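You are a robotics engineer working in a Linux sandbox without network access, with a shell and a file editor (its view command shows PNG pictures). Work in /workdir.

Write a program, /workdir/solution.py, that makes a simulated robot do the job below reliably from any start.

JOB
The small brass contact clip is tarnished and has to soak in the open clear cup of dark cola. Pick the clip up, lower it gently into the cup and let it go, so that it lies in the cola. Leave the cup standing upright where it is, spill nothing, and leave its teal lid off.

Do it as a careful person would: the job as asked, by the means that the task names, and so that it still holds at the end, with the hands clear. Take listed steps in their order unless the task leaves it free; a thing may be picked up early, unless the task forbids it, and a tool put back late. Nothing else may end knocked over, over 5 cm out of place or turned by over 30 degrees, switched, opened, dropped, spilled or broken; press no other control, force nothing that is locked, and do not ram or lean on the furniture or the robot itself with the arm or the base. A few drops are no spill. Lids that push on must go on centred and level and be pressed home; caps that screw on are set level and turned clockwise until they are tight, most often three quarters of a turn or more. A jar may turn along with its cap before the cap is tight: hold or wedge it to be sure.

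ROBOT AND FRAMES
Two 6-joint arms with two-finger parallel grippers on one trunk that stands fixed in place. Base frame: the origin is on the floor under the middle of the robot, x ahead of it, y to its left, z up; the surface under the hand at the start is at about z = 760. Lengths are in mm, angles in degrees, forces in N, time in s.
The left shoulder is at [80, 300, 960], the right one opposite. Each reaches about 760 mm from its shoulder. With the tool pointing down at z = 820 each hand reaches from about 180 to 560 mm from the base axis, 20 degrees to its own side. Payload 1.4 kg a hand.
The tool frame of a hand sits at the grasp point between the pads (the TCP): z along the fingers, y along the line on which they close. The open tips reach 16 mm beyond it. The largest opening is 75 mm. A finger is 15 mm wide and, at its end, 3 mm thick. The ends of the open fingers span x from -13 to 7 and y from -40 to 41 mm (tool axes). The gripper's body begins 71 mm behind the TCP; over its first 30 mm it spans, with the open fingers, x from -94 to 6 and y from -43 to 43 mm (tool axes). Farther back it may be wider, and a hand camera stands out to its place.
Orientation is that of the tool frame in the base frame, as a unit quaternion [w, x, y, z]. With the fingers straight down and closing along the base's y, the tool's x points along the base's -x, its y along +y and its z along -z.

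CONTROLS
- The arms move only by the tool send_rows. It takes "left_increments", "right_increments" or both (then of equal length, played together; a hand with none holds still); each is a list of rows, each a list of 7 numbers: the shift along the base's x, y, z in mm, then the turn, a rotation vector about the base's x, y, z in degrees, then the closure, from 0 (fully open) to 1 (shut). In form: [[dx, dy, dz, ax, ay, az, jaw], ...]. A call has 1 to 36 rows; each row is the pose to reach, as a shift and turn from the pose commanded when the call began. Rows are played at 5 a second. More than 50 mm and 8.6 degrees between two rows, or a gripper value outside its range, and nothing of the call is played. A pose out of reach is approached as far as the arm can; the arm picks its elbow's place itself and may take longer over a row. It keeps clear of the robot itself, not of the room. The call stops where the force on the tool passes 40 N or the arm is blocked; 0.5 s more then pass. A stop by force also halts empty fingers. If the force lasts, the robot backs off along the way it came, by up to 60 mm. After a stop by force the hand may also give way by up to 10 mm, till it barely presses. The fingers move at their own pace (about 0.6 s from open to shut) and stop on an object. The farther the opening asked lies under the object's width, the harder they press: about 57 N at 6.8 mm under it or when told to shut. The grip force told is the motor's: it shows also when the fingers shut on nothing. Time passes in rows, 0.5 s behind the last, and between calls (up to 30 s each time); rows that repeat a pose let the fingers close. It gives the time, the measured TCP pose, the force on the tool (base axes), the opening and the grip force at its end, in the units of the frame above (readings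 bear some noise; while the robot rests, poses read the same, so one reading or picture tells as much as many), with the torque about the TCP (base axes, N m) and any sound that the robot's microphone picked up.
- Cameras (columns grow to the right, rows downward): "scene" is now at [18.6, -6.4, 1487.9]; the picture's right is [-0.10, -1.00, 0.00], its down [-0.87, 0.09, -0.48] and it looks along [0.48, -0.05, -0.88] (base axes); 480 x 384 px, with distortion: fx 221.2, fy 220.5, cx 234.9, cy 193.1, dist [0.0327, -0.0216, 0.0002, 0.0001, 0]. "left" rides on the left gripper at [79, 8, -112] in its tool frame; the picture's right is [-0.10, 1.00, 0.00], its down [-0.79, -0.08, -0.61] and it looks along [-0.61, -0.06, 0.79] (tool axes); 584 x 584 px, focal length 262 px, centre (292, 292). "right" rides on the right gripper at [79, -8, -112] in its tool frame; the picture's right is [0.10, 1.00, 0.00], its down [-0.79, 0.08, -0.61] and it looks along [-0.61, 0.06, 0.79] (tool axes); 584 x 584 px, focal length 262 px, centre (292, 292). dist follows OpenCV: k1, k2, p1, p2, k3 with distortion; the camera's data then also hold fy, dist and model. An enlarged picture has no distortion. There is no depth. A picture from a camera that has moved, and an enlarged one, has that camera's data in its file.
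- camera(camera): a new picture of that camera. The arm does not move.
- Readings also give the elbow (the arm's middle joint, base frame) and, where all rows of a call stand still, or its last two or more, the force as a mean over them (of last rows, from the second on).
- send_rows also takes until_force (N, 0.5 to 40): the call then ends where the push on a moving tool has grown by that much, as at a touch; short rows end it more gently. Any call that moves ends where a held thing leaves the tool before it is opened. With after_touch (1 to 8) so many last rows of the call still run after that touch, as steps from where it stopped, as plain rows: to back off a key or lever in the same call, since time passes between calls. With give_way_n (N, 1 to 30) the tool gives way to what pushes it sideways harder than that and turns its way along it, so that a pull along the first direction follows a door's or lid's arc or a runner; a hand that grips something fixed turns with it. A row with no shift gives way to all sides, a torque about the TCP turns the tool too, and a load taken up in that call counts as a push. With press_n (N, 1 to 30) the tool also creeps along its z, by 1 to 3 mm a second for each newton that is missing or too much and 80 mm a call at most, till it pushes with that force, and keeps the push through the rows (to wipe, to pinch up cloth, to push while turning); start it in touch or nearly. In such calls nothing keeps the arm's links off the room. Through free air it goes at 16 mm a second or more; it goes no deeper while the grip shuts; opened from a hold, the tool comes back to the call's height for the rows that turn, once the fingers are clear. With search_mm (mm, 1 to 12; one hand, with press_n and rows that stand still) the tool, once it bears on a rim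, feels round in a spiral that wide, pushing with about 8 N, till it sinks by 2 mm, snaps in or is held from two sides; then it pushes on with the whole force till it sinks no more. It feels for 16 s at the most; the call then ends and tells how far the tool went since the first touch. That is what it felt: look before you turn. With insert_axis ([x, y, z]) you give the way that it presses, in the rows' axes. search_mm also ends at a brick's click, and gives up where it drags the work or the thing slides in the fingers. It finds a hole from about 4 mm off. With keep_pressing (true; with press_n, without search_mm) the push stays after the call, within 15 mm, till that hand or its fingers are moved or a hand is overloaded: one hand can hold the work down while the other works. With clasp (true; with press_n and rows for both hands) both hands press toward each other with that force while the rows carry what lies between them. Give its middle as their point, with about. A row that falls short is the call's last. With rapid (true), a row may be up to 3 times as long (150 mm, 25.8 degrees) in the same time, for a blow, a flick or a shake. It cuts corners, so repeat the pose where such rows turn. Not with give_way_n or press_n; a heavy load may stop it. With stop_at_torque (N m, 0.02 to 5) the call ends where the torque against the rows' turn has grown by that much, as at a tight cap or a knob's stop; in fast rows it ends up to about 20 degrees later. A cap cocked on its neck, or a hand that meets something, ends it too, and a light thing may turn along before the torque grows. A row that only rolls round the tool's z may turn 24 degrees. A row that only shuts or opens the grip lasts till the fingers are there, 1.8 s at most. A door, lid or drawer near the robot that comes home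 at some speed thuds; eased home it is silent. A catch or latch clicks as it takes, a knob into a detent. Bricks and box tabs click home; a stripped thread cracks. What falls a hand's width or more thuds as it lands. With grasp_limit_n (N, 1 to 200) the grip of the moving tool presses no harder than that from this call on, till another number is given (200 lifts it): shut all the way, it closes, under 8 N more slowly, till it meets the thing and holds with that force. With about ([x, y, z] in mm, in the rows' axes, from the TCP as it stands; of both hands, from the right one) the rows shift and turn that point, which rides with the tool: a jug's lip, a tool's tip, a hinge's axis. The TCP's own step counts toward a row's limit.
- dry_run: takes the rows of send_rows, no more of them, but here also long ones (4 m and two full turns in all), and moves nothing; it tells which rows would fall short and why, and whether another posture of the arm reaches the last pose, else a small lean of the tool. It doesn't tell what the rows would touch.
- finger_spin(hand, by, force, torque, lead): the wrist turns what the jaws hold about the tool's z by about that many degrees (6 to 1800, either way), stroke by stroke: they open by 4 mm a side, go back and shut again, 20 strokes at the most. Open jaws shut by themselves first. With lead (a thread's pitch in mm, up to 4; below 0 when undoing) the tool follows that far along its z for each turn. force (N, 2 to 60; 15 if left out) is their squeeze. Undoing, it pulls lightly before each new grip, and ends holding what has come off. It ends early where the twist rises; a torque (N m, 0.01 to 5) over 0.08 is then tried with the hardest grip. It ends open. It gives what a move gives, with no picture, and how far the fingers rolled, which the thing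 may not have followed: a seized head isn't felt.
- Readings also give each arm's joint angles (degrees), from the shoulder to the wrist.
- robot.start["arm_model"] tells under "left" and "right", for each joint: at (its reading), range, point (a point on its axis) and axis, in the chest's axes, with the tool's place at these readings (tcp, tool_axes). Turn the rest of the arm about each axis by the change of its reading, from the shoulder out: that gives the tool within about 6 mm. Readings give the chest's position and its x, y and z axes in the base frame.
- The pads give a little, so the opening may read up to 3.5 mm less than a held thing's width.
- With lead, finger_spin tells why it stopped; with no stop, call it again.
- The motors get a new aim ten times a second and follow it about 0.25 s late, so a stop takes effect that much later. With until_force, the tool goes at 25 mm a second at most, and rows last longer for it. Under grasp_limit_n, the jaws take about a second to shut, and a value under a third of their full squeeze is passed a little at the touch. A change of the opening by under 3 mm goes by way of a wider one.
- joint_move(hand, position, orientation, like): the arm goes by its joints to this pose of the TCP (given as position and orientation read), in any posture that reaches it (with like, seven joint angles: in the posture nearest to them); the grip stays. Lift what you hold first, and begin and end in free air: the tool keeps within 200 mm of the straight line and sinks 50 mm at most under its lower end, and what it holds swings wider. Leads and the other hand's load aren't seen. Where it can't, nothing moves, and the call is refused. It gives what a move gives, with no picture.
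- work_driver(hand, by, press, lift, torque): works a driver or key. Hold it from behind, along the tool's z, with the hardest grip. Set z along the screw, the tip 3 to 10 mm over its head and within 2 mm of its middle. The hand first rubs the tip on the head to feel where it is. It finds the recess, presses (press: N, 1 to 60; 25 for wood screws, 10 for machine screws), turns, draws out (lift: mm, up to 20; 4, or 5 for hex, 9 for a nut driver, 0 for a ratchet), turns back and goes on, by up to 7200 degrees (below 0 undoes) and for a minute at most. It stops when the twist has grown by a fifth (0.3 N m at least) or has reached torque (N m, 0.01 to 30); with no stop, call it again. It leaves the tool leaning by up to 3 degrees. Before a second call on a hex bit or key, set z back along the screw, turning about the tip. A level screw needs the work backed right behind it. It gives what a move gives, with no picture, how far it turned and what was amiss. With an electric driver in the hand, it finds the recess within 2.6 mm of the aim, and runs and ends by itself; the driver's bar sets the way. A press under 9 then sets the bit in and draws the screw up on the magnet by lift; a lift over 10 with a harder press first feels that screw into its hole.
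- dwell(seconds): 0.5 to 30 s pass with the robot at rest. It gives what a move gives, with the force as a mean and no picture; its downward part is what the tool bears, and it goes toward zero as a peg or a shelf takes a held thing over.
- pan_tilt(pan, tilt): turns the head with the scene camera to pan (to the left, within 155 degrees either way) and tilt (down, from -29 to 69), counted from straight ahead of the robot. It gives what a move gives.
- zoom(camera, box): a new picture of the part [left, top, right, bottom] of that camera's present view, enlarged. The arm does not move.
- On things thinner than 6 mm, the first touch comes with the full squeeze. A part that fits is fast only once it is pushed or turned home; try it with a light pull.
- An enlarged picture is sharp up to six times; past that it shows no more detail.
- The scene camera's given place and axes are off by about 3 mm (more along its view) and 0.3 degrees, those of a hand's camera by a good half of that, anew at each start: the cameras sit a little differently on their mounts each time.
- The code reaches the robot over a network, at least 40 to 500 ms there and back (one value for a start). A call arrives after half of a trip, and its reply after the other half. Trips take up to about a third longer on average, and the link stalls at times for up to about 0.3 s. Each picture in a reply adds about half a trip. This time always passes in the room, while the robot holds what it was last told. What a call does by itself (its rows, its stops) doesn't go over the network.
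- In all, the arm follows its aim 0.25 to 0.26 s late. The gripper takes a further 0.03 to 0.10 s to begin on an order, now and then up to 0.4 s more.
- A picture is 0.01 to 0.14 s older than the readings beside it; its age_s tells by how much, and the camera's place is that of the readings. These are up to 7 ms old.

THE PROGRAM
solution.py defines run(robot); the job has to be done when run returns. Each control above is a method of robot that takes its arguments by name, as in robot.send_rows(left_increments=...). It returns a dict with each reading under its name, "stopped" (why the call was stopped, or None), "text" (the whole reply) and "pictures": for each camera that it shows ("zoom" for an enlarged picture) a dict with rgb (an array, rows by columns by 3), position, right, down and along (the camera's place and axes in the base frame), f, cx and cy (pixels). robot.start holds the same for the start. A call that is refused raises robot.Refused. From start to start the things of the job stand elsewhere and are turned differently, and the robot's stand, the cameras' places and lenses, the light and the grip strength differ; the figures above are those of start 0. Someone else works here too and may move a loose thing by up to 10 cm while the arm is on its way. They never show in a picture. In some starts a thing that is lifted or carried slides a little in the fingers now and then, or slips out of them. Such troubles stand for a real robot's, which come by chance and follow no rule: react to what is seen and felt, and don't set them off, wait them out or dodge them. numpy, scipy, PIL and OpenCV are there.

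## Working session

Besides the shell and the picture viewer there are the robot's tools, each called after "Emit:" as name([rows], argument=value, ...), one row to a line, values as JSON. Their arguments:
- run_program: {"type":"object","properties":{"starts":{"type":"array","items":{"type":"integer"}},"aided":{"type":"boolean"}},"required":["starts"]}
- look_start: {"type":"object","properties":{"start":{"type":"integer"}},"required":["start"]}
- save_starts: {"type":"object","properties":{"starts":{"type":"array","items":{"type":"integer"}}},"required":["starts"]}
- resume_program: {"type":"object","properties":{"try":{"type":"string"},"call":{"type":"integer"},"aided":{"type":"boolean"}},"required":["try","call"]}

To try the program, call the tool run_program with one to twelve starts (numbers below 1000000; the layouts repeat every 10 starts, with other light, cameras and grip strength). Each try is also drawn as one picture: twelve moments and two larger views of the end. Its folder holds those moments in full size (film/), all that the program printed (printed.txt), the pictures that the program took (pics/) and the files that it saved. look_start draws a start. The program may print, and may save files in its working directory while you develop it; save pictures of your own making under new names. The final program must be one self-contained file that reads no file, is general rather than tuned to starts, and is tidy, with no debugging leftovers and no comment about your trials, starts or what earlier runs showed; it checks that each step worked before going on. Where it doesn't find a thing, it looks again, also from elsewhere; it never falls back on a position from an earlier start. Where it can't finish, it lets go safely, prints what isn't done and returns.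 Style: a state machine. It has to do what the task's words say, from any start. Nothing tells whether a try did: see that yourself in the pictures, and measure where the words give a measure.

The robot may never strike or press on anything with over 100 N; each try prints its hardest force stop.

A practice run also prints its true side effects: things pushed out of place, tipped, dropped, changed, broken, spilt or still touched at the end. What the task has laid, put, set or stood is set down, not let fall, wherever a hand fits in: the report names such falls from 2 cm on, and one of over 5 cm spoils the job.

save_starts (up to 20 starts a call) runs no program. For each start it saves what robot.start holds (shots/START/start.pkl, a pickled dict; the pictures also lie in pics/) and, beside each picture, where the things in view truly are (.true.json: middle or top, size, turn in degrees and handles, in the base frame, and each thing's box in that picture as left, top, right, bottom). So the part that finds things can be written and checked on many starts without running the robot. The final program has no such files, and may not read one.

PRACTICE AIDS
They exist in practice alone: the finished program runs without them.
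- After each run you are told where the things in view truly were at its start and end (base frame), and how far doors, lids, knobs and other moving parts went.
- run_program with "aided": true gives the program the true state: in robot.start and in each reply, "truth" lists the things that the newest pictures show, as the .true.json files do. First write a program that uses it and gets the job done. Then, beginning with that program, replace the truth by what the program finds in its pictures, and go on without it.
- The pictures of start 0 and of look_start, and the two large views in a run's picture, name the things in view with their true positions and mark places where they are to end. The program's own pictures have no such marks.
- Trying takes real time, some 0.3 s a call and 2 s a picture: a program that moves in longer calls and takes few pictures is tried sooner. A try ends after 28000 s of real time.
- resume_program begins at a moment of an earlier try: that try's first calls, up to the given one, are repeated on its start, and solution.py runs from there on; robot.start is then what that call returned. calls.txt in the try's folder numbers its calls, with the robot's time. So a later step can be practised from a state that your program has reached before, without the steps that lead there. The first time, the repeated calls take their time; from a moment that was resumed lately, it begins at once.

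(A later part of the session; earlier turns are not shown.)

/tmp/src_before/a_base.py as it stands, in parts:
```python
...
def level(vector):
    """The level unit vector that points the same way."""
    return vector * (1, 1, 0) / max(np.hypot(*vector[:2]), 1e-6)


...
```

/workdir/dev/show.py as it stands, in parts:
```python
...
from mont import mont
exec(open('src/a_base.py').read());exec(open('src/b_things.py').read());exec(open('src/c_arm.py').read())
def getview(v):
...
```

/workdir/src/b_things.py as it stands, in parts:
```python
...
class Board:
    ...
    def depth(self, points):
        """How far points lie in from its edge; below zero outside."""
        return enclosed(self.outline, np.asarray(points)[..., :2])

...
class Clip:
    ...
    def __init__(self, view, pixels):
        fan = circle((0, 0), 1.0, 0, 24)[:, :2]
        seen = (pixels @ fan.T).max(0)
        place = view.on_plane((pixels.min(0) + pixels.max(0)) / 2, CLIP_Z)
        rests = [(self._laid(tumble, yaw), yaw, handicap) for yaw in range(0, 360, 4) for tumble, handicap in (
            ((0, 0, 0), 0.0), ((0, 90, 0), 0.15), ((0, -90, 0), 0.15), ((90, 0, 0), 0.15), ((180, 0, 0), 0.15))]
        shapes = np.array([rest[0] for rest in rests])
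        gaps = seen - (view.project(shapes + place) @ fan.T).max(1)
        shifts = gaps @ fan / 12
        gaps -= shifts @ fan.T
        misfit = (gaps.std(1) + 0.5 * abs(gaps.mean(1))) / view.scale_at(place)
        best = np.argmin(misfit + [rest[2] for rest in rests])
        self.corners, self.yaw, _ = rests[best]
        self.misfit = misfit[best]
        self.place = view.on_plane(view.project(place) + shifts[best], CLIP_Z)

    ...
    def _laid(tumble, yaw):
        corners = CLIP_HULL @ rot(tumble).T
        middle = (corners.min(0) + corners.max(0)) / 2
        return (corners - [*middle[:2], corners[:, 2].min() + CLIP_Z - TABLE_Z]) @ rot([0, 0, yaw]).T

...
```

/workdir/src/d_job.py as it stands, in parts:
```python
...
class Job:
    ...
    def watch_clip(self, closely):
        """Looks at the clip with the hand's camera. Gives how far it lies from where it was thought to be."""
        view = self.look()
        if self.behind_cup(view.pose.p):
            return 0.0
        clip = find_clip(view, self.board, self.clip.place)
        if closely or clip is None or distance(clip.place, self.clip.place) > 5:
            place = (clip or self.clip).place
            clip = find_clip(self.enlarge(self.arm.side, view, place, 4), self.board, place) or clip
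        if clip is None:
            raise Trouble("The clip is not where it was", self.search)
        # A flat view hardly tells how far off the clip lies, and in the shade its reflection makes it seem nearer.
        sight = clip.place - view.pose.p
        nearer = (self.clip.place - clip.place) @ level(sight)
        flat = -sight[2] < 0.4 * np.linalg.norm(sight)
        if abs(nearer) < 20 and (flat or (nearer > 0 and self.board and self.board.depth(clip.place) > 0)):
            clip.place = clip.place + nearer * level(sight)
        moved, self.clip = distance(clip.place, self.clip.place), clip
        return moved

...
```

```bash
cd /workdir; python3 - <<'E'
def rep(a,b,n=1):
    global s
    assert s.count(a)==n,(a,s.count(a))
    s=s.replace(a,b)
p='src/b_things.py'; s=open(p).read()
rep('''        rests = [(self._laid(tumble, yaw), yaw, handicap) for yaw in range(0, 360, 4) for tumble, handicap in (
            ((0, 0, 0), 0.0), ((0, 90, 0), 0.15), ((0, -90, 0), 0.15), ((90, 0, 0), 0.15), ((180, 0, 0), 0.15))]
''','''        # It stands upright unless it clearly fits better lying on a side.
        rests = [(self._laid(tumble, yaw), yaw, 0.45 * any(tumble)) for yaw in range(0, 360, 4)
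                 for tumble in ((0, 0, 0), (0, 90, 0), (0, -90, 0), (90, 0, 0))]
''')
open(p,'w').write(s)
p='src/d_job.py'; s=open(p).read()
rep('''        flat = -sight[2] < 0.4 * np.linalg.norm(sight)
        if abs(nearer) < 20 and (flat or (nearer > 0 and self.board and self.board.depth(clip.place) > 0)):
            clip.place = clip.place + nearer * level(sight)
''','''        mirrored = nearer > 0 and self.board and self.board.depth(clip.place) > 0
        doubt = 1.0 if mirrored else np.interp(-sight[2] / np.linalg.norm(sight), (0.4, 0.8), (1, 0))
        if abs(nearer) < 20:
            clip.place = clip.place + doubt * nearer * level(sight)
''')
open(p,'w').write(s)
E
dev/build.sh; cat dev/setup_under.py; cat dev/sum.py
```

```text
1275 solution.py
import copy,random
def setup(J):
    state=J.survey
    while state!=J.grip:
        try: state=state()
        except Trouble as t: state=t.state
    J.grip();a=J.arm;old=copy.copy(J.clip)
    layout=min(SPOTS,key=lambda k:distance(k,J.cup));spot,depth=SPOTS[layout]
    p=np.array([*spot,CLIP_Z]);h=J.board.inward(p);p=p-(J.board.depth(p)+30)*ahead(h)
    J.clip.place=p;g=(h+random.uniform(-20,40),30)
    J.travel(J.grasp_pose(*g).shifted(20*UP));J.look();J.step(J.grasp_pose(*g),SLOW);J.held_width=None;a.open_to(28);J.rise();J.watch_clip(closely=True)
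    a.open_to(75);p=J.clip.place;side=1
    ax=attitude(h,69)@rot([0,0,90*side]);P=at_height(Pose(p-16*ahead(h)-ax@(0.5,-side*37.5,16),ax),75,TABLE_Z)
    J.travel(P.shifted(25*UP));J.look();J.step(P,SLOW);J.look();J.step(P,SLOW)
    J.step(P.shifted((9+30+depth)*ahead(h)),20);J.look();J.step(P,SLOW);J.rise()
    a.open_to(28);J.clip=old;J.clip.place=p-15*ahead(h)+25*ahead(h+90);J.grasp=J.plan_grasp(a)[1]
    J.travel(J.raised(J.grasp_pose(*J.grasp)));J.look()
    _L.clear();_log('pushed to depth',depth);print('pushed to',depth)
    return J.close_in
import sys,glob,re
for d in sorted(glob.glob(f'runs/{sys.argv[1]}_*'),key=lambda x:int(x.split('start')[1])):
    L=open(d+'/log.txt').read().split('\n');o=[]
    for l in L:
        if l.startswith('=='): o.append(l.split()[1][:6]+(l[l.index('['):].replace('.','').replace('  ',' ') if l.split()[1]=='grip' else ''))
        elif 'jaw' in l: o.append('w'+l.split()[3])
        elif 'brass' in l: o.append('b%d'%float(l.split()[1]))
        elif ' moved ' in l:
            m=l.split()[-1]
            if m=='None' or float(m)>2: o.append('<%s %s>'%(l.split()[0],m))
        elif l.startswith('  look') and l.split()[2]=='False': o.append('NOLOC')
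        elif l.startswith('  move') and not l.rstrip().endswith(']'): o.append('STOP:'+l[l.rindex(']')+2:][:40])
        elif 'Error' in l: o.append(l)
    ws=[float(re.search(r' w (\S+)',l).group(1)) for l in L if l.startswith('  move')]
    n=[int(l.split()[2]) for l in L if l.startswith('  look') and l.split()[2]!='False']
    print(d[9:],' '.join(o),'| looks',len(n),'min',min(n,default=0))
```

Emit:
run_program(starts=[354,368,317,100,210,114])

```text
start 354: the program ran to its end; ended at 53 s after 41 calls; force stops 0; side effects: none; picture: runs/027_start354/film.png
truly, at the start (base frame, mm): brass contact clip middle [660.0, 284.0, 765.0], turned -74.0 degrees; drinking cup middle [450.0, 174.0, 804.0], turned -2.0 degrees; cup lid middle [332.0, -7.0, 767.0], turned -45.0 degrees; triple socket middle [665.0, -106.0, 808.0], turned -17.0 degrees; socket lead middle [743.0, -215.0, 811.0]; switch module middle [776.0, -266.0, 811.0], turned -14.0 degrees; socket lead middle [760.0, -184.0, 814.0]; jumper wire middle [788.0, -295.0, 824.0]; jumper wire middle [799.0, -280.0, 825.0]; switch plate middle [800.0, -272.0, 803.0], turned -14.0 degrees; long screw middle [782.0, -151.0, 798.0], turned -51.0 degrees; twin socket module middle [813.0, -275.0, 812.0], turned -14.0 degrees; insulating tape roll middle [793.0, 147.0, 821.0], turned -5.0 degrees; insulating tape roll middle [792.0, 148.0, 804.0], turned -45.0 degrees; socket module middle [798.0, -127.0, 805.0], turned -40.0 degrees
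truly, at the end (base frame, mm): drinking cup middle [450.0, 174.0, 804.0], turned -2.0 degrees; cup lid middle [332.0, -7.0, 767.0], turned -45.0 degrees; triple socket middle [665.0, -106.0, 808.0], turned -17.0 degrees; socket lead middle [743.0, -215.0, 811.0]; switch module middle [776.0, -266.0, 811.0], turned -14.0 degrees; socket lead middle [760.0, -184.0, 814.0]; jumper wire middle [788.0, -295.0, 824.0]; jumper wire middle [799.0, -280.0, 825.0]; switch plate middle [800.0, -272.0, 803.0], turned -14.0 degrees; twin socket module middle [813.0, -275.0, 812.0], turned -14.0 degrees; insulating tape roll middle [793.0, 147.0, 821.0], turned -5.0 degrees; insulating tape roll middle [792.0, 148.0, 804.0], turned -45.0 degrees; socket module middle [798.0, -127.0, 805.0], turned -40.0 degrees
Done: the clip was let go in the cola and the cup stands where it stood.

start 368: the program ran to its end; ended at 70 s after 49 calls; force stops 0; side effects: none; picture: runs/027_start368/film.png
truly, at the start (base frame, mm): drinking cup middle [542.0, 74.0, 804.0], turned 58.0 degrees; cup lid middle [403.0, -78.0, 767.0], turned -45.0 degrees; triple socket middle [736.0, -177.0, 808.0], turned -17.0 degrees; socket lead middle [831.0, -255.0, 814.0]
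truly, at the end (base frame, mm): drinking cup middle [542.0, 74.0, 804.0], turned 59.0 degrees; cup lid middle [403.0, -78.0, 767.0], turned -45.0 degrees; triple socket middle [736.0, -177.0, 808.0], turned -17.0 degrees; socket lead middle [813.0, -286.0, 811.0]; socket lead middle [831.0, -255.0, 814.0]
truly, parts that move: folding leg turns from 0 (shut) to 100 (open) degrees: 0 at the start, 0 to 0 on the way, 0 at the end
Done: the clip was let go in the cola and the cup stands where it stood.

start 317: the program ran to its end; ended at 61 s after 41 calls; force stops 0; side effects: none; picture: runs/027_start317/film.png
truly, at the start (base frame, mm): drinking cup middle [359.0, 62.0, 804.0], turned 24.0 degrees; triple socket middle [595.0, -177.0, 808.0], turned -17.0 degrees; cup lid middle [262.0, -78.0, 767.0], turned -45.0 degrees; socket lead middle [672.0, -286.0, 811.0]; socket lead middle [689.0, -255.0, 814.0]; switch module middle [705.0, -336.0, 811.0], turned -14.0 degrees; switch plate middle [730.0, -343.0, 803.0], turned -14.0 degrees; socket module middle [728.0, -198.0, 805.0], turned -40.0 degrees; twin socket module middle [743.0, -346.0, 812.0], turned -14.0 degrees; wire offcut middle [782.0, -250.0, 798.0]; insulating tape roll middle [722.0, 77.0, 821.0], turned -5.0 degrees; insulating tape roll middle [722.0, 77.0, 804.0], turned -45.0 degrees; lap table middle [778.0, -141.0, 778.0], turned -45.0 degrees; nipper pliers middle [828.0, -249.0, 809.0], turned -33.0 degrees; silver-side wire tail middle [769.0, -70.0, 823.0]
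truly, at the end (base frame, mm): drinking cup middle [359.0, 62.0, 804.0], turned 24.0 degrees; triple socket middle [595.0, -177.0, 808.0], turned -17.0 degrees; cup lid middle [262.0, -78.0, 767.0], turned -45.0 degrees; socket lead middle [672.0, -286.0, 811.0]; socket lead middle [689.0, -255.0, 814.0]; switch module middle [705.0, -336.0, 811.0], turned -14.0 degrees; switch plate middle [730.0, -343.0, 803.0], turned -14.0 degrees; socket module middle [728.0, -198.0, 805.0], turned -40.0 degrees; twin socket module middle [743.0, -346.0, 812.0], turned -14.0 degrees; wire offcut middle [782.0, -250.0, 798.0]; insulating tape roll middle [722.0, 77.0, 821.0], turned -5.0 degrees; insulating tape roll middle [722.0, 77.0, 804.0], turned -45.0 degrees; lap table middle [778.0, -141.0, 778.0], turned -45.0 degrees; nipper pliers middle [828.0, -249.0, 809.0], turned -33.0 degrees; wire scrap middle [754.0, -513.0, 762.0]
Done: the clip was let go in the cola and the cup stands where it stood.

start 100: the program ran to its end; ended at 62 s after 43 calls; force stops 0; side effects: none; picture: runs/027_start100/film.png
truly, at the start (base frame, mm): brass contact clip middle [599.0, 216.0, 765.0], turned 88.0 degrees; drinking cup middle [398.0, 121.0, 804.0], turned -64.0 degrees; triple socket middle [595.0, -177.0, 808.0], turned -17.0 degrees; socket lead middle [672.0, -286.0, 811.0]; cup lid middle [262.0, -78.0, 767.0], turned -45.0 degrees; socket lead middle [689.0, -255.0, 814.0]; switch module middle [705.0, -336.0, 811.0], turned -14.0 degrees; long screw middle [712.0, -221.0, 798.0], turned -51.0 degrees; switch plate middle [730.0, -343.0, 803.0], turned -14.0 degrees; socket module middle [728.0, -198.0, 805.0], turned -40.0 degrees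; twin socket module middle [743.0, -346.0, 812.0], turned -14.0 degrees; insulating tape roll middle [722.0, 77.0, 821.0], turned -5.0 degrees; wire offcut middle [782.0, -250.0, 798.0]; insulating tape roll middle [722.0, 77.0, 804.0], turned -45.0 degrees; lap table middle [778.0, -141.0, 778.0], turned -45.0 degrees; nipper pliers middle [828.0, -249.0, 809.0], turned -33.0 degrees
truly, at the end (base frame, mm): drinking cup middle [398.0, 121.0, 804.0], turned -64.0 degrees; triple socket middle [595.0, -177.0, 808.0], turned -17.0 degrees; socket lead middle [672.0, -286.0, 811.0]; cup lid middle [262.0, -78.0, 767.0], turned -45.0 degrees; socket lead middle [689.0, -255.0, 814.0]; switch module middle [705.0, -336.0, 811.0], turned -14.0 degrees; jumper wire middle [717.0, -366.0, 824.0]; jumper wire middle [729.0, -350.0, 825.0]; switch plate middle [730.0, -343.0, 803.0], turned -14.0 degrees; socket module middle [728.0, -198.0, 805.0], turned -40.0 degrees; twin socket module middle [743.0, -346.0, 812.0], turned -14.0 degrees; wire offcut middle [782.0, -250.0, 798.0]; insulating tape roll middle [722.0, 77.0, 821.0], turned -5.0 degrees; insulating tape roll middle [722.0, 77.0, 804.0], turned -45.0 degrees; lap table middle [778.0, -141.0, 778.0], turned -45.0 degrees; nipper pliers middle [828.0, -249.0, 809.0], turned -33.0 degrees
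Done: the clip was let go in the cola and the cup stands where it stood.

start 210: the program ran to its end; ended at 44 s after 41 calls; force stops 0; side effects: none; picture: runs/027_start210/film.png
truly, at the start (base frame, mm): brass contact clip middle [599.0, 216.0, 765.0], turned 88.0 degrees; drinking cup middle [398.0, 121.0, 804.0], turned -64.0 degrees; triple socket middle [595.0, -177.0, 808.0], turned -17.0 degrees; socket lead middle [672.0, -286.0, 811.0]; cup lid middle [262.0, -78.0, 767.0], turned -45.0 degrees; socket lead middle [689.0, -255.0, 814.0]; switch module middle [705.0, -336.0, 811.0], turned -14.0 degrees; switch plate middle [730.0, -343.0, 803.0], turned -14.0 degrees; socket module middle [728.0, -198.0, 805.0], turned -40.0 degrees; twin socket module middle [743.0, -346.0, 812.0], turned -14.0 degrees; insulating tape roll middle [722.0, 77.0, 821.0], turned -5.0 degrees; wire offcut middle [782.0, -250.0, 798.0]; insulating tape roll middle [722.0, 77.0, 804.0], turned -45.0 degrees; lap table middle [778.0, -141.0, 778.0], turned -45.0 degrees; nipper pliers middle [828.0, -249.0, 809.0], turned -33.0 degrees; silver-side wire tail middle [769.0, -70.0, 823.0]
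truly, at the end (base frame, mm): drinking cup middle [398.0, 121.0, 804.0], turned -64.0 degrees; triple socket middle [595.0, -177.0, 808.0], turned -17.0 degrees; socket lead middle [672.0, -286.0, 811.0]; cup lid middle [262.0, -78.0, 767.0], turned -45.0 degrees; socket lead middle [689.0, -255.0, 814.0]; switch module middle [705.0, -336.0, 811.0], turned -14.0 degrees; jumper wire middle [717.0, -366.0, 824.0]; jumper wire middle [729.0, -350.0, 825.0]; switch plate middle [730.0, -343.0, 803.0], turned -14.0 degrees; socket module middle [728.0, -198.0, 805.0], turned -40.0 degrees; twin socket module middle [743.0, -346.0, 812.0], turned -14.0 degrees; wire offcut middle [782.0, -250.0, 798.0]; insulating tape roll middle [722.0, 77.0, 821.0], turned -5.0 degrees; insulating tape roll middle [722.0, 77.0, 804.0], turned -45.0 degrees; lap table middle [778.0, -141.0, 778.0], turned -45.0 degrees; nipper pliers middle [828.0, -249.0, 809.0], turned -33.0 degrees
Done: the clip was let go in the cola and the cup stands where it stood.

start 114: the program ran to its end; ended at 59 s after 51 calls; force stops 0; side effects: none; picture: runs/027_start114/film.png
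truly, at the start (base frame, mm): brass contact clip middle [660.0, 284.0, 765.0], turned -74.0 degrees; drinking cup middle [450.0, 174.0, 804.0], turned -2.0 degrees; cup lid middle [332.0, -7.0, 767.0], turned -45.0 degrees; triple socket middle [665.0, -106.0, 808.0], turned -17.0 degrees; socket lead middle [743.0, -215.0, 811.0]; switch module middle [776.0, -266.0, 811.0], turned -14.0 degrees; socket lead middle [760.0, -184.0, 814.0]; jumper wire middle [788.0, -295.0, 824.0]; jumper wire middle [799.0, -280.0, 825.0]; switch plate middle [800.0, -272.0, 803.0], turned -14.0 degrees; long screw middle [782.0, -151.0, 798.0], turned -51.0 degrees; twin socket module middle [813.0, -275.0, 812.0], turned -14.0 degrees; insulating tape roll middle [793.0, 147.0, 821.0], turned -5.0 degrees; insulating tape roll middle [792.0, 148.0, 804.0], turned -45.0 degrees; socket module middle [798.0, -127.0, 805.0], turned -40.0 degrees
truly, at the end (base frame, mm): drinking cup middle [450.0, 174.0, 804.0], turned -2.0 degrees; cup lid middle [332.0, -7.0, 767.0], turned -45.0 degrees; triple socket middle [665.0, -106.0, 808.0], turned -17.0 degrees; socket lead middle [743.0, -215.0, 811.0]; switch module middle [776.0, -266.0, 811.0], turned -14.0 degrees; socket lead middle [760.0, -184.0, 814.0]; jumper wire middle [788.0, -295.0, 824.0]; jumper wire middle [799.0, -280.0, 825.0]; switch plate middle [800.0, -272.0, 803.0], turned -14.0 degrees; twin socket module middle [813.0, -275.0, 812.0], turned -14.0 degrees; insulating tape roll middle [793.0, 147.0, 821.0], turned -5.0 degrees; insulating tape roll middle [792.0, 148.0, 804.0], turned -45.0 degrees; socket module middle [798.0, -127.0, 805.0], turned -40.0 degrees
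Done: the clip was let go in the cola and the cup stands where it stood.
```

```bash
cd /workdir; python3 dev/sum.py 027; python3 dev/sum.py 026 | cut -c1-400; grep -n "SPOTS" -r runs/024_start33*/solution.py | head -3
```

```text
start100 survey choose approa close_ stradd grip[ 2 20] None w11.1 b141 carry lower releas w15.2 b0 withdr check | looks 12 min 75
start114 survey choose approa close_ <clip 61.8> close_ <clip 24.0> close_ stradd grip[38 10] None w10.9 b151 carry lower releas w15.0 b0 withdr check | looks 14 min 49
start210 survey choose approa close_ stradd grip[ 2 20] None w11.1 b123 carry lower releas w16.2 b0 withdr check | looks 11 min 63
start317 survey choose approa close_ stradd grip[26 20] None w11.4 b136 carry lower releas w15.8 b0 withdr check | looks 11 min 75
start354 survey choose approa close_ stradd grip[14 30] None w11.2 b148 carry lower releas w15.8 b0 withdr check | looks 11 min 36
start368 survey choose approa close_ <clip 99.8> close_ stradd grip[-52 40] None w13.8 b146 carry lower releas w18.7 b0 withdr check | looks 12 min 30
start350 survey search peek roam choose approa close_ stradd grip[ 2 20] None w10.9 b151 carry <cup 2.6> lower releas w15.0 b0 withdr check | looks 13 min 44
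start354 survey choose approa <clip 2.3> close_ <clip 69.0> close_ <clip 8.6> close_ <clip 8.3> close_ <clip 8.5> close_ <clip 8.5> close_ <clip 8.4> close_ <clip 8.5> close_ <clip 8.3> close_ <clip 8.1> close_ <clip 8.1> close_ <clip 8.1> close_ <clip 8.2> give_u | looks 14 min 48
start356 survey choose approa close_ stradd grip[20 20] None w13.7 b163 carry lower releas w18.6 b0 withdr check | looks 17 min 58
start358 survey choose approa close_ stradd grip[-58 20] None w11.2 b131 carry lower releas w16.0 b0 withdr check | looks 11 min 84
start368 survey choose approa close_ <clip 52.3> close_ stradd grip[-78 40] None w13.4 b137 carry lower releas w18.5 b0 withdr check | looks 13 min 24
1256:    layout=min(SPOTS,key=lambda k:distance(k,J.cup));spot,depth=SPOTS[layout]
1268:SPOTS={(359,62):((560,110),22),(398,121):((600,150),15),(450,174):((665,215),10)}
```

Emit:
run_program(starts=[360,361,362,363,364,365,366,367,369,374,376,378])

```text
start 360: the program ran to its end; ended at 49 s after 41 calls; force stops 0; side effects: none; picture: runs/028_start360/film.png
truly, at the start (base frame, mm): brass contact clip middle [599.0, 216.0, 765.0], turned 88.0 degrees; drinking cup middle [398.0, 121.0, 804.0], turned -64.0 degrees; triple socket middle [595.0, -177.0, 808.0], turned -17.0 degrees; socket lead middle [672.0, -286.0, 811.0]; cup lid middle [262.0, -78.0, 767.0], turned -45.0 degrees; socket lead middle [689.0, -255.0, 814.0]; switch module middle [705.0, -336.0, 811.0], turned -14.0 degrees; jumper wire middle [717.0, -366.0, 824.0]; jumper wire middle [729.0, -350.0, 825.0]; switch plate middle [730.0, -343.0, 803.0], turned -14.0 degrees; socket module middle [728.0, -198.0, 805.0], turned -40.0 degrees; twin socket module middle [743.0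, -346.0, 812.0], turned -14.0 degrees; insulating tape roll middle [722.0, 77.0, 821.0], turned -5.0 degrees; wire offcut middle [782.0, -250.0, 798.0]; insulating tape roll middle [722.0, 77.0, 804.0], turned -45.0 degrees; lap table middle [778.0, -141.0, 778.0], turned -45.0 degrees
truly, at the end (base frame, mm): drinking cup middle [398.0, 121.0, 804.0], turned -64.0 degrees; triple socket middle [595.0, -177.0, 808.0], turned -17.0 degrees; socket lead middle [672.0, -286.0, 811.0]; cup lid middle [262.0, -78.0, 767.0], turned -45.0 degrees; socket lead middle [689.0, -255.0, 814.0]; switch module middle [705.0, -336.0, 811.0], turned -14.0 degrees; jumper wire middle [717.0, -366.0, 824.0]; jumper wire middle [729.0, -350.0, 825.0]; switch plate middle [730.0, -343.0, 803.0], turned -14.0 degrees; socket module middle [728.0, -198.0, 805.0], turned -40.0 degrees; twin socket module middle [743.0, -346.0, 812.0], turned -14.0 degrees; wire offcut middle [782.0, -250.0, 798.0]; insulating tape roll middle [722.0, 77.0, 821.0], turned -5.0 degrees; insulating tape roll middle [722.0, 77.0, 804.0], turned -45.0 degrees; lap table middle [778.0, -141.0, 778.0], turned -45.0 degrees; nipper pliers middle [828.0, -249.0, 809.0], turned -33.0 degrees
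Done: the clip was let go in the cola and the cup stands where it stood.

start 361: the program ran to its end; ended at 44 s after 42 calls; force stops 0; side effects: none; picture: runs/028_start361/film.png
truly, at the start (base frame, mm): drinking cup middle [357.0, 37.0, 804.0], turned -94.0 degrees; triple socket middle [595.0, -177.0, 808.0], turned -17.0 degrees; socket lead middle [672.0, -286.0, 811.0]; cup lid middle [262.0, -78.0, 767.0], turned -45.0 degrees; socket lead middle [689.0, -255.0, 814.0]; switch module middle [705.0, -336.0, 811.0], turned -14.0 degrees; switch plate middle [730.0, -343.0, 803.0], turned -14.0 degrees; socket module middle [728.0, -198.0, 805.0], turned -40.0 degrees; twin socket module middle [743.0, -346.0, 812.0], turned -14.0 degrees; wire offcut middle [782.0, -250.0, 798.0]; insulating tape roll middle [722.0, 77.0, 821.0], turned -5.0 degrees; insulating tape roll middle [722.0, 77.0, 804.0], turned -45.0 degrees; lap table middle [778.0, -141.0, 778.0], turned -45.0 degrees; nipper pliers middle [828.0, -249.0, 809.0], turned -33.0 degrees; silver-side wire tail middle [769.0, -70.0, 823.0]
truly, at the end (base frame, mm): drinking cup middle [357.0, 37.0, 804.0], turned -94.0 degrees; triple socket middle [595.0, -177.0, 808.0], turned -17.0 degrees; socket lead middle [672.0, -286.0, 811.0]; cup lid middle [262.0, -78.0, 767.0], turned -45.0 degrees; socket lead middle [689.0, -255.0, 814.0]; short screw middle [691.0, -220.0, 798.0], turned -135.0 degrees; switch module middle [705.0, -336.0, 811.0], turned -14.0 degrees; jumper wire middle [717.0, -366.0, 824.0]; long screw middle [712.0, -221.0, 798.0], turned -51.0 degrees; jumper wire middle [729.0, -350.0, 825.0]; silver terminal screw middle [712.0,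 -191.0, 814.0], turned to -0.0 degrees (shut 0.0, open 720.0); switch plate middle [730.0, -343.0, 803.0], turned -14.0 degrees; socket module middle [728.0, -198.0, 805.0], turned -40.0 degrees; twin socket module middle [743.0, -346.0, 812.0], turned -14.0 degrees; brass terminal screw middle [737.0, -213.0, 814.0], turned to -0.0 degrees (shut 0.0, open 720.0); wire offcut middle [782.0, -250.0, 798.0]
truly, parts that move: silver terminal screw turns from 0 (shut) to 720 (open) degrees: -0 at the start, -0 to -0 on the way, -0 at the end; brass terminal screw turns from 0 (shut) to 720 (open) degrees: -0 at the start, -0 to -0 on the way, -0 at the end
Done: the clip was let go in the cola and the cup stands where it stood.

start 362: the program ran to its end; ended at 54 s after 41 calls; force stops 0; side effects: none; picture: runs/028_start362/film.png
truly, at the start (base frame, mm): brass contact clip middle [453.0, 190.0, 765.0], turned 102.0 degrees; drinking cup middle [386.0, 98.0, 804.0], turned -164.0 degrees; triple socket middle [630.0, -142.0, 808.0], turned -17.0 degrees; cup lid middle [297.0, -42.0, 767.0], turned -45.0 degrees; socket lead middle [707.0, -251.0, 811.0]; socket lead middle [725.0, -220.0, 814.0]; switch module middle [740.0, -301.0, 811.0], turned -14.0 degrees; long screw middle [747.0, -186.0, 798.0], turned -51.0 degrees; switch plate middle [765.0, -307.0, 803.0], turned -14.0 degrees; twin socket module middle [778.0, -311.0, 812.0], turned -14.0 degrees; socket module middle [763.0, -163.0, 805.0], turned -40.0 degrees; insulating tape roll middle [757.0, 112.0, 821.0], turned -5.0 degrees; insulating tape roll middle [757.0, 112.0, 804.0], turned -45.0 degrees; wire offcut middle [817.0, -215.0, 798.0]
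truly, at the end (base frame, mm): drinking cup middle [386.0, 98.0, 804.0], turned -164.0 degrees; triple socket middle [630.0, -142.0, 808.0], turned -17.0 degrees; cup lid middle [297.0, -42.0, 767.0], turned -45.0 degrees; socket lead middle [707.0, -251.0, 811.0]; socket lead middle [725.0, -220.0, 814.0]; switch module middle [740.0, -301.0, 811.0], turned -14.0 degrees; switch plate middle [765.0, -307.0, 803.0], turned -14.0 degrees; twin socket module middle [778.0, -311.0, 812.0], turned -14.0 degrees; socket module middle [763.0, -163.0, 805.0], turned -40.0 degrees; insulating tape roll middle [757.0, 112.0, 821.0], turned -5.0 degrees; insulating tape roll middle [757.0, 112.0, 804.0], turned -45.0 degrees; wire offcut middle [817.0, -215.0, 798.0]; wire scrap middle [789.0, -477.0, 762.0]
Done: the clip was let go in the cola and the cup stands where it stood.

start 363: the program ran to its end; ended at 55 s after 46 calls; force stops 0; side effects: none; picture: runs/028_start363/film.png
truly, at the start (base frame, mm): brass contact clip middle [488.0, 219.0, 765.0], turned 109.0 degrees; drinking cup middle [421.0, 69.0, 804.0], turned -156.0 degrees; triple socket middle [595.0, -177.0, 808.0], turned -17.0 degrees; socket lead middle [672.0, -286.0, 811.0]; cup lid middle [262.0, -78.0, 767.0], turned -45.0 degrees; socket lead middle [689.0, -255.0, 814.0]; switch module middle [705.0, -336.0, 811.0], turned -14.0 degrees; long screw middle [712.0, -221.0, 798.0], turned -51.0 degrees; switch plate middle [730.0, -343.0, 803.0], turned -14.0 degrees; socket module middle [728.0, -198.0, 805.0], turned -40.0 degrees; twin socket module middle [743.0, -346.0, 812.0], turned -14.0 degrees; wire offcut middle [782.0, -250.0, 798.0]; insulating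 tape roll middle [722.0, 77.0, 821.0], turned -5.0 degrees; insulating tape roll middle [722.0, 77.0, 804.0], turned -45.0 degrees; lap table middle [778.0, -141.0, 778.0], turned -45.0 degrees; nipper pliers middle [828.0, -249.0, 809.0], turned -33.0 degrees
truly, at the end (base frame, mm): drinking cup middle [421.0, 69.0, 804.0], turned -156.0 degrees; triple socket middle [595.0, -177.0, 808.0], turned -17.0 degrees; socket lead middle [672.0, -286.0, 811.0]; cup lid middle [262.0, -78.0, 767.0], turned -45.0 degrees; socket lead middle [689.0, -255.0, 814.0]; switch module middle [705.0, -336.0, 811.0], turned -14.0 degrees; jumper wire middle [717.0, -366.0, 824.0]; switch plate middle [730.0, -343.0, 803.0], turned -14.0 degrees; socket module middle [728.0, -198.0, 805.0], turned -40.0 degrees; twin socket module middle [743.0, -346.0, 812.0], turned -14.0 degrees; wire offcut middle [782.0, -250.0, 798.0]; insulating tape roll middle [722.0, 77.0, 821.0], turned -5.0 degrees; insulating tape roll middle [722.0, 77.0, 804.0], turned -45.0 degrees; lap table middle [778.0, -141.0, 778.0], turned -45.0 degrees; nipper pliers middle [828.0, -249.0, 809.0], turned -33.0 degrees; wire scrap middle [754.0, -513.0, 762.0]
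Done: the clip was let go in the cola and the cup stands where it stood.

start 364: the program ran to its end; ended at 59 s after 49 calls; force stops 0; side effects: none; picture: runs/028_start364/film.png
truly, at the start (base frame, mm): brass contact clip middle [660.0, 284.0, 765.0], turned -74.0 degrees; drinking cup middle [450.0, 174.0, 804.0], turned -2.0 degrees; cup lid middle [332.0, -7.0, 767.0], turned -45.0 degrees; triple socket middle [665.0, -106.0, 808.0], turned -17.0 degrees; socket lead middle [743.0, -215.0, 811.0]; switch module middle [776.0, -266.0, 811.0], turned -14.0 degrees; socket lead middle [760.0, -184.0, 814.0]; jumper wire middle [788.0, -295.0, 824.0]; jumper wire middle [799.0, -280.0, 825.0]; switch plate middle [800.0, -272.0, 803.0], turned -14.0 degrees; long screw middle [782.0, -151.0, 798.0], turned -51.0 degrees; twin socket module middle [813.0, -275.0, 812.0], turned -14.0 degrees; insulating tape roll middle [793.0, 147.0, 821.0], turned -5.0 degrees; insulating tape roll middle [792.0, 148.0, 804.0], turned -45.0 degrees; socket module middle [798.0, -127.0, 805.0], turned -40.0 degrees
truly, at the end (base frame, mm): drinking cup middle [450.0, 174.0, 804.0], turned -2.0 degrees; cup lid middle [332.0, -7.0, 767.0], turned -45.0 degrees; triple socket middle [665.0, -106.0, 808.0], turned -17.0 degrees; socket lead middle [743.0, -215.0, 811.0]; switch module middle [776.0, -266.0, 811.0], turned -14.0 degrees; socket lead middle [760.0, -184.0, 814.0]; jumper wire middle [788.0, -295.0, 824.0]; jumper wire middle [799.0, -280.0, 825.0]; switch plate middle [800.0, -272.0, 803.0], turned -14.0 degrees; twin socket module middle [813.0, -275.0, 812.0], turned -14.0 degrees; insulating tape roll middle [793.0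, 147.0, 821.0], turned -5.0 degrees; insulating tape roll middle [792.0, 148.0, 804.0], turned -45.0 degrees; socket module middle [798.0, -127.0, 805.0], turned -40.0 degrees
Done: the clip was let go in the cola and the cup stands where it stood.

start 365: the program ran to its end; ended at 54 s after 41 calls; force stops 0; side effects: none; picture: runs/028_start365/film.png
truly, at the start (base frame, mm): brass contact clip middle [606.0, 270.0, 765.0], turned -53.0 degrees; drinking cup middle [418.0, 142.0, 804.0], turned -103.0 degrees; triple socket middle [595.0, -177.0, 808.0], turned -17.0 degrees; cup lid middle [262.0, -78.0, 767.0], turned -45.0 degrees; socket lead middle [672.0, -286.0, 811.0]; socket lead middle [689.0, -255.0, 814.0]; switch module middle [705.0, -336.0, 811.0], turned -14.0 degrees; switch plate middle [730.0, -343.0, 803.0], turned -14.0 degrees; socket module middle [728.0, -198.0, 805.0], turned -40.0 degrees; twin socket module middle [743.0, -346.0, 812.0], turned -14.0 degrees; insulating tape roll middle [722.0, 77.0, 821.0], turned -5.0 degrees; wire offcut middle [782.0, -250.0, 798.0]; insulating tape roll middle [722.0, 77.0, 804.0], turned -45.0 degrees; lap table middle [778.0, -141.0, 778.0], turned -45.0 degrees; nipper pliers middle [828.0, -249.0, 809.0], turned -33.0 degrees; silver-side wire tail middle [769.0, -70.0, 823.0]
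truly, at the end (base frame, mm): drinking cup middle [418.0, 142.0, 804.0], turned -103.0 degrees; triple socket middle [595.0, -177.0, 808.0], turned -17.0 degrees; cup lid middle [262.0, -78.0, 767.0], turned -45.0 degrees; socket lead middle [672.0, -286.0, 811.0]; socket lead middle [689.0, -255.0, 814.0]; switch module middle [705.0, -336.0, 811.0], turned -14.0 degrees; jumper wire middle [717.0, -366.0, 824.0]; jumper wire middle [729.0, -350.0, 825.0]; switch plate middle [730.0, -343.0, 803.0], turned -14.0 degrees; socket module middle [728.0, -198.0, 805.0], turned -40.0 degrees; twin socket module middle [743.0, -346.0, 812.0], turned -14.0 degrees; insulating tape roll middle [722.0, 77.0, 821.0], turned -5.0 degrees; insulating tape roll middle [722.0, 77.0, 804.0], turned -45.0 degrees; wire offcut middle [782.0, -250.0, 798.0]; lap table middle [778.0, -141.0, 778.0], turned -45.0 degrees; nipper pliers middle [828.0, -249.0, 809.0], turned -33.0 degrees
Done: the clip was let go in the cola and the cup stands where it stood.

start 366: the program ran to its end; ended at 61 s after 43 calls; force stops 0; side effects: none; picture: runs/028_start366/film.png
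truly, at the start (base frame, mm): brass contact clip middle [601.0, 178.0, 765.0], turned 18.0 degrees; drinking cup middle [495.0, -4.0, 804.0], turned -64.0 degrees; cup lid middle [403.0, -78.0, 767.0], turned -45.0 degrees; triple socket middle [736.0, -177.0, 808.0], turned -17.0 degrees; socket lead middle [813.0, -286.0, 811.0]; socket lead middle [831.0, -255.0, 814.0]
truly, at the end (base frame, mm): drinking cup middle [495.0, -4.0, 804.0], turned -64.0 degrees; cup lid middle [403.0, -78.0, 767.0], turned -45.0 degrees; triple socket middle [736.0, -177.0, 808.0], turned -17.0 degrees; socket lead middle [813.0, -286.0, 811.0]; socket lead middle [831.0, -255.0, 814.0]
Done: the clip was let go in the cola and the cup stands where it stood.

start 367: the program ran to its end; ended at 51 s after 46 calls; force stops 0; side effects: none; picture: runs/028_start367/film.png
truly, at the start (base frame, mm): drinking cup middle [359.0, 62.0, 804.0], turned 24.0 degrees; triple socket middle [595.0, -177.0, 808.0], turned -17.0 degrees; cup lid middle [262.0, -78.0, 767.0], turned -45.0 degrees; socket lead middle [672.0, -286.0, 811.0]; socket lead middle [689.0, -255.0, 814.0]; switch module middle [705.0, -336.0, 811.0], turned -14.0 degrees; switch plate middle [730.0, -343.0, 803.0], turned -14.0 degrees; socket module middle [728.0, -198.0, 805.0], turned -40.0 degrees; twin socket module middle [743.0, -346.0, 812.0], turned -14.0 degrees; wire offcut middle [782.0, -250.0, 798.0]; insulating tape roll middle [722.0, 77.0, 821.0], turned -5.0 degrees; insulating tape roll middle [722.0, 77.0, 804.0], turned -45.0 degrees; lap table middle [778.0, -141.0, 778.0], turned -45.0 degrees; nipper pliers middle [828.0, -249.0, 809.0], turned -33.0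 degrees; silver-side wire tail middle [769.0, -70.0, 823.0]
truly, at the end (base frame, mm): drinking cup middle [359.0, 62.0, 804.0], turned 24.0 degrees; triple socket middle [595.0, -177.0, 808.0], turned -17.0 degrees; cup lid middle [262.0, -78.0, 767.0], turned -45.0 degrees; socket lead middle [672.0, -286.0, 811.0]; socket lead middle [689.0, -255.0, 814.0]; switch module middle [705.0, -336.0, 811.0], turned -14.0 degrees; switch plate middle [730.0, -343.0, 803.0], turned -14.0 degrees; socket module middle [728.0, -198.0, 805.0], turned -40.0 degrees; twin socket module middle [743.0, -346.0, 812.0], turned -14.0 degrees; wire offcut middle [782.0, -250.0, 798.0]; insulating tape roll middle [722.0, 77.0, 821.0], turned -5.0 degrees; insulating tape roll middle [722.0, 77.0, 804.0], turned -45.0 degrees; lap table middle [778.0, -141.0, 778.0], turned -45.0 degrees; nipper pliers middle [828.0, -249.0, 809.0], turned -33.0 degrees; wire scrap middle [754.0, -513.0, 762.0]
Done: the clip was let go in the cola and the cup stands where it stood.

start 369: the program ran to its end; ended at 62 s after 52 calls; force stops 0; side effects: none; picture: runs/028_start369/film.png
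truly, at the start (base frame, mm): drinking cup middle [407.0, 64.0, 804.0], turned -66.0 degrees; triple socket middle [595.0, -177.0, 808.0], turned -17.0 degrees; socket lead middle [672.0, -286.0, 811.0]; cup lid middle [262.0, -78.0, 767.0], turned -45.0 degrees; socket lead middle [689.0, -255.0, 814.0]; switch module middle [705.0, -336.0, 811.0], turned -14.0 degrees; long screw middle [712.0, -221.0, 798.0], turned -51.0 degrees; switch plate middle [730.0, -343.0, 803.0], turned -14.0 degrees; socket module middle [728.0, -198.0, 805.0], turned -40.0 degrees; twin socket module middle [743.0, -346.0, 812.0], turned -14.0 degrees; wire offcut middle [782.0, -250.0, 798.0]; insulating tape roll middle [722.0, 77.0, 821.0], turned -5.0 degrees; insulating tape roll middle [722.0, 77.0, 804.0], turned -45.0 degrees; lap table middle [778.0, -141.0, 778.0], turned -45.0 degrees; nipper pliers middle [828.0, -249.0, 809.0], turned -33.0 degrees; silver-side wire tail middle [769.0, -70.0, 823.0]
truly, at the end (base frame, mm): drinking cup middle [407.0, 64.0, 804.0], turned -66.0 degrees; triple socket middle [595.0, -177.0, 808.0], turned -17.0 degrees; socket lead middle [672.0, -286.0, 811.0]; cup lid middle [262.0, -78.0, 767.0], turned -45.0 degrees; switch module middle [705.0, -336.0, 811.0], turned -14.0 degrees; switch plate middle [730.0, -343.0, 803.0], turned -14.0 degrees; socket module middle [728.0, -198.0, 805.0], turned -40.0 degrees; twin socket module middle [743.0, -346.0, 812.0], turned -14.0 degrees; wire offcut middle [782.0, -250.0, 798.0]; insulating tape roll middle [722.0, 77.0, 821.0], turned -5.0 degrees; insulating tape roll middle [722.0, 77.0, 804.0], turned -45.0 degrees; lap table middle [778.0, -141.0, 778.0], turned -45.0 degrees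; nipper pliers middle [828.0, -249.0, 809.0], turned -33.0 degrees; wire scrap middle [754.0, -513.0, 762.0]; silver-side wire tail middle [769.0, -70.0, 823.0]
Done: the clip was let go in the cola and the cup stands where it stood.

start 374: the program ran to its end; ended at 61 s after 43 calls; force stops 0; side effects: none; picture: runs/028_start374/film.png
truly, at the start (base frame, mm): drinking cup middle [450.0, 174.0, 804.0], turned -2.0 degrees; cup lid middle [332.0, -7.0, 767.0], turned -45.0 degrees; triple socket middle [665.0, -106.0, 808.0], turned -17.0 degrees; socket lead middle [743.0, -215.0, 811.0]; switch module middle [776.0, -266.0, 811.0], turned -14.0 degrees; socket lead middle [760.0, -184.0, 814.0]; jumper wire middle [788.0, -295.0, 824.0]; jumper wire middle [799.0, -280.0, 825.0]; switch plate middle [800.0, -272.0, 803.0], turned -14.0 degrees; long screw middle [782.0, -151.0, 798.0], turned -51.0 degrees; twin socket module middle [813.0, -275.0, 812.0], turned -14.0 degrees; insulating tape roll middle [793.0, 147.0, 821.0], turned -5.0 degrees; insulating tape roll middle [792.0, 148.0, 804.0], turned -45.0 degrees; socket module middle [798.0, -127.0, 805.0], turned -40.0 degrees
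truly, at the end (base frame, mm): drinking cup middle [450.0, 174.0, 804.0], turned -2.0 degrees; cup lid middle [332.0, -7.0, 767.0], turned -45.0 degrees; triple socket middle [665.0, -106.0, 808.0], turned -17.0 degrees; socket lead middle [743.0, -215.0, 811.0]; switch module middle [776.0, -266.0, 811.0], turned -14.0 degrees; socket lead middle [760.0, -184.0, 814.0]; jumper wire middle [788.0, -295.0, 824.0]; jumper wire middle [799.0, -280.0, 825.0]; switch plate middle [800.0, -272.0, 803.0], turned -14.0 degrees; twin socket module middle [813.0, -275.0, 812.0], turned -14.0 degrees; insulating tape roll middle [793.0, 147.0, 821.0], turned -5.0 degrees; insulating tape roll middle [792.0, 148.0, 804.0], turned -45.0 degrees; socket module middle [798.0, -127.0, 805.0], turned -40.0 degrees
Done: the clip was let go in the cola and the cup stands where it stood.

start 376: the program ran to its end; ended at 61 s after 41 calls; force stops 0; side effects: none; picture: runs/028_start376/film.png
truly, at the start (base frame, mm): brass contact clip middle [601.0, 178.0, 765.0], turned 18.0 degrees; drinking cup middle [495.0, -4.0, 804.0], turned -64.0 degrees; cup lid middle [403.0, -78.0, 767.0], turned -45.0 degrees; triple socket middle [736.0, -177.0, 808.0], turned -17.0 degrees; socket lead middle [813.0, -286.0, 811.0]; socket lead middle [831.0, -255.0, 814.0]
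truly, at the end (base frame, mm): drinking cup middle [495.0, -4.0, 804.0], turned -64.0 degrees; cup lid middle [403.0, -78.0, 767.0], turned -45.0 degrees; triple socket middle [736.0, -177.0, 808.0], turned -17.0 degrees; socket lead middle [813.0, -286.0, 811.0]; socket lead middle [831.0, -255.0, 814.0]
Done: the clip was let go in the cola and the cup stands where it stood.

start 378: the program ran to its end; ended at 75 s after 68 calls; force stops 0; side effects: none; picture: runs/028_start378/film.png
truly, at the start (base frame, mm): drinking cup middle [542.0, 74.0, 804.0], turned 58.0 degrees; cup lid middle [403.0, -78.0, 767.0], turned -45.0 degrees; triple socket middle [736.0, -177.0, 808.0], turned -17.0 degrees; socket lead middle [813.0, -286.0, 811.0]; socket lead middle [831.0, -255.0, 814.0]
truly, at the end (base frame, mm): drinking cup middle [542.0, 74.0, 804.0], turned 58.0 degrees; cup lid middle [403.0, -78.0, 767.0], turned -45.0 degrees; triple socket middle [736.0, -177.0, 808.0], turned -17.0 degrees; socket lead middle [813.0, -286.0, 811.0]; socket lead middle [831.0, -255.0, 814.0]
truly, parts that move: folding leg turns from 0 (shut) to 100 (open) degrees: 0 at the start, 0 to 0 on the way, 0 at the end
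Done: the clip was let go in the cola and the cup stands where it stood.
```

```bash
cd /workdir; python3 dev/sum.py 028 | cut -c1-500
```

```text
start360 survey choose approa close_ stradd grip[ 6 20] None w11.0 b142 carry lower releas w15.1 b0 withdr check | looks 11 min 65
start361 survey choose approa close_ stradd grip[-12 20] None w14.1 b154 carry lower releas w18.8 b0 withdr check | looks 11 min 92
start362 survey choose approa close_ stradd grip[14 10] None w11.1 b173 carry lower releas w15.0 b0 withdr check | looks 11 min 52
start363 survey choose approa close_ <clip 81.1> close_ stradd grip[18 0] None w11.2 b170 carry lower releas w15.4 b0 withdr check | looks 13 min 56
start364 survey choose approa close_ <clip 68.7> close_ stradd grip[14 20] None w11.4 b136 carry lower releas w16.0 b0 withdr check | looks 12 min 47
start365 survey choose approa close_ stradd grip[38 20] None w10.9 b162 carry lower releas w15.0 b0 withdr check | looks 11 min 50
start366 survey choose approa close_ stradd grip[16 20] None w13.8 b168 carry lower releas w18.8 b0 withdr check | looks 12 min 65
start367 survey choose approa close_ <clip 72.3> close_ stradd grip[-34 20] None w11.0 b135 carry lower releas w15.9 b0 withdr check | looks 13 min 83
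start369 survey choose approa close_ <clip 81.5> close_ stradd grip[-26 20] None w11.0 b139 carry lower releas w15.0 b0 withdr check | looks 14 min 79
start374 survey choose approa close_ stradd grip[18 30] None w10.9 b150 carry lower releas w15.1 b0 withdr check | looks 12 min 38
start376 survey choose approa close_ stradd grip[16 20] None w13.7 b173 carry lower releas w18.5 b0 withdr check | looks 11 min 69
start378 survey choose approa close_ <clip 66.6> close_ NOLOC NOLOC NOLOC NOLOC NOLOC approa close_ stradd NOLOC grip[-84 45] None w17.3 b176 carry lower releas w21.4 b0 withdr check | looks 14 min 32
```

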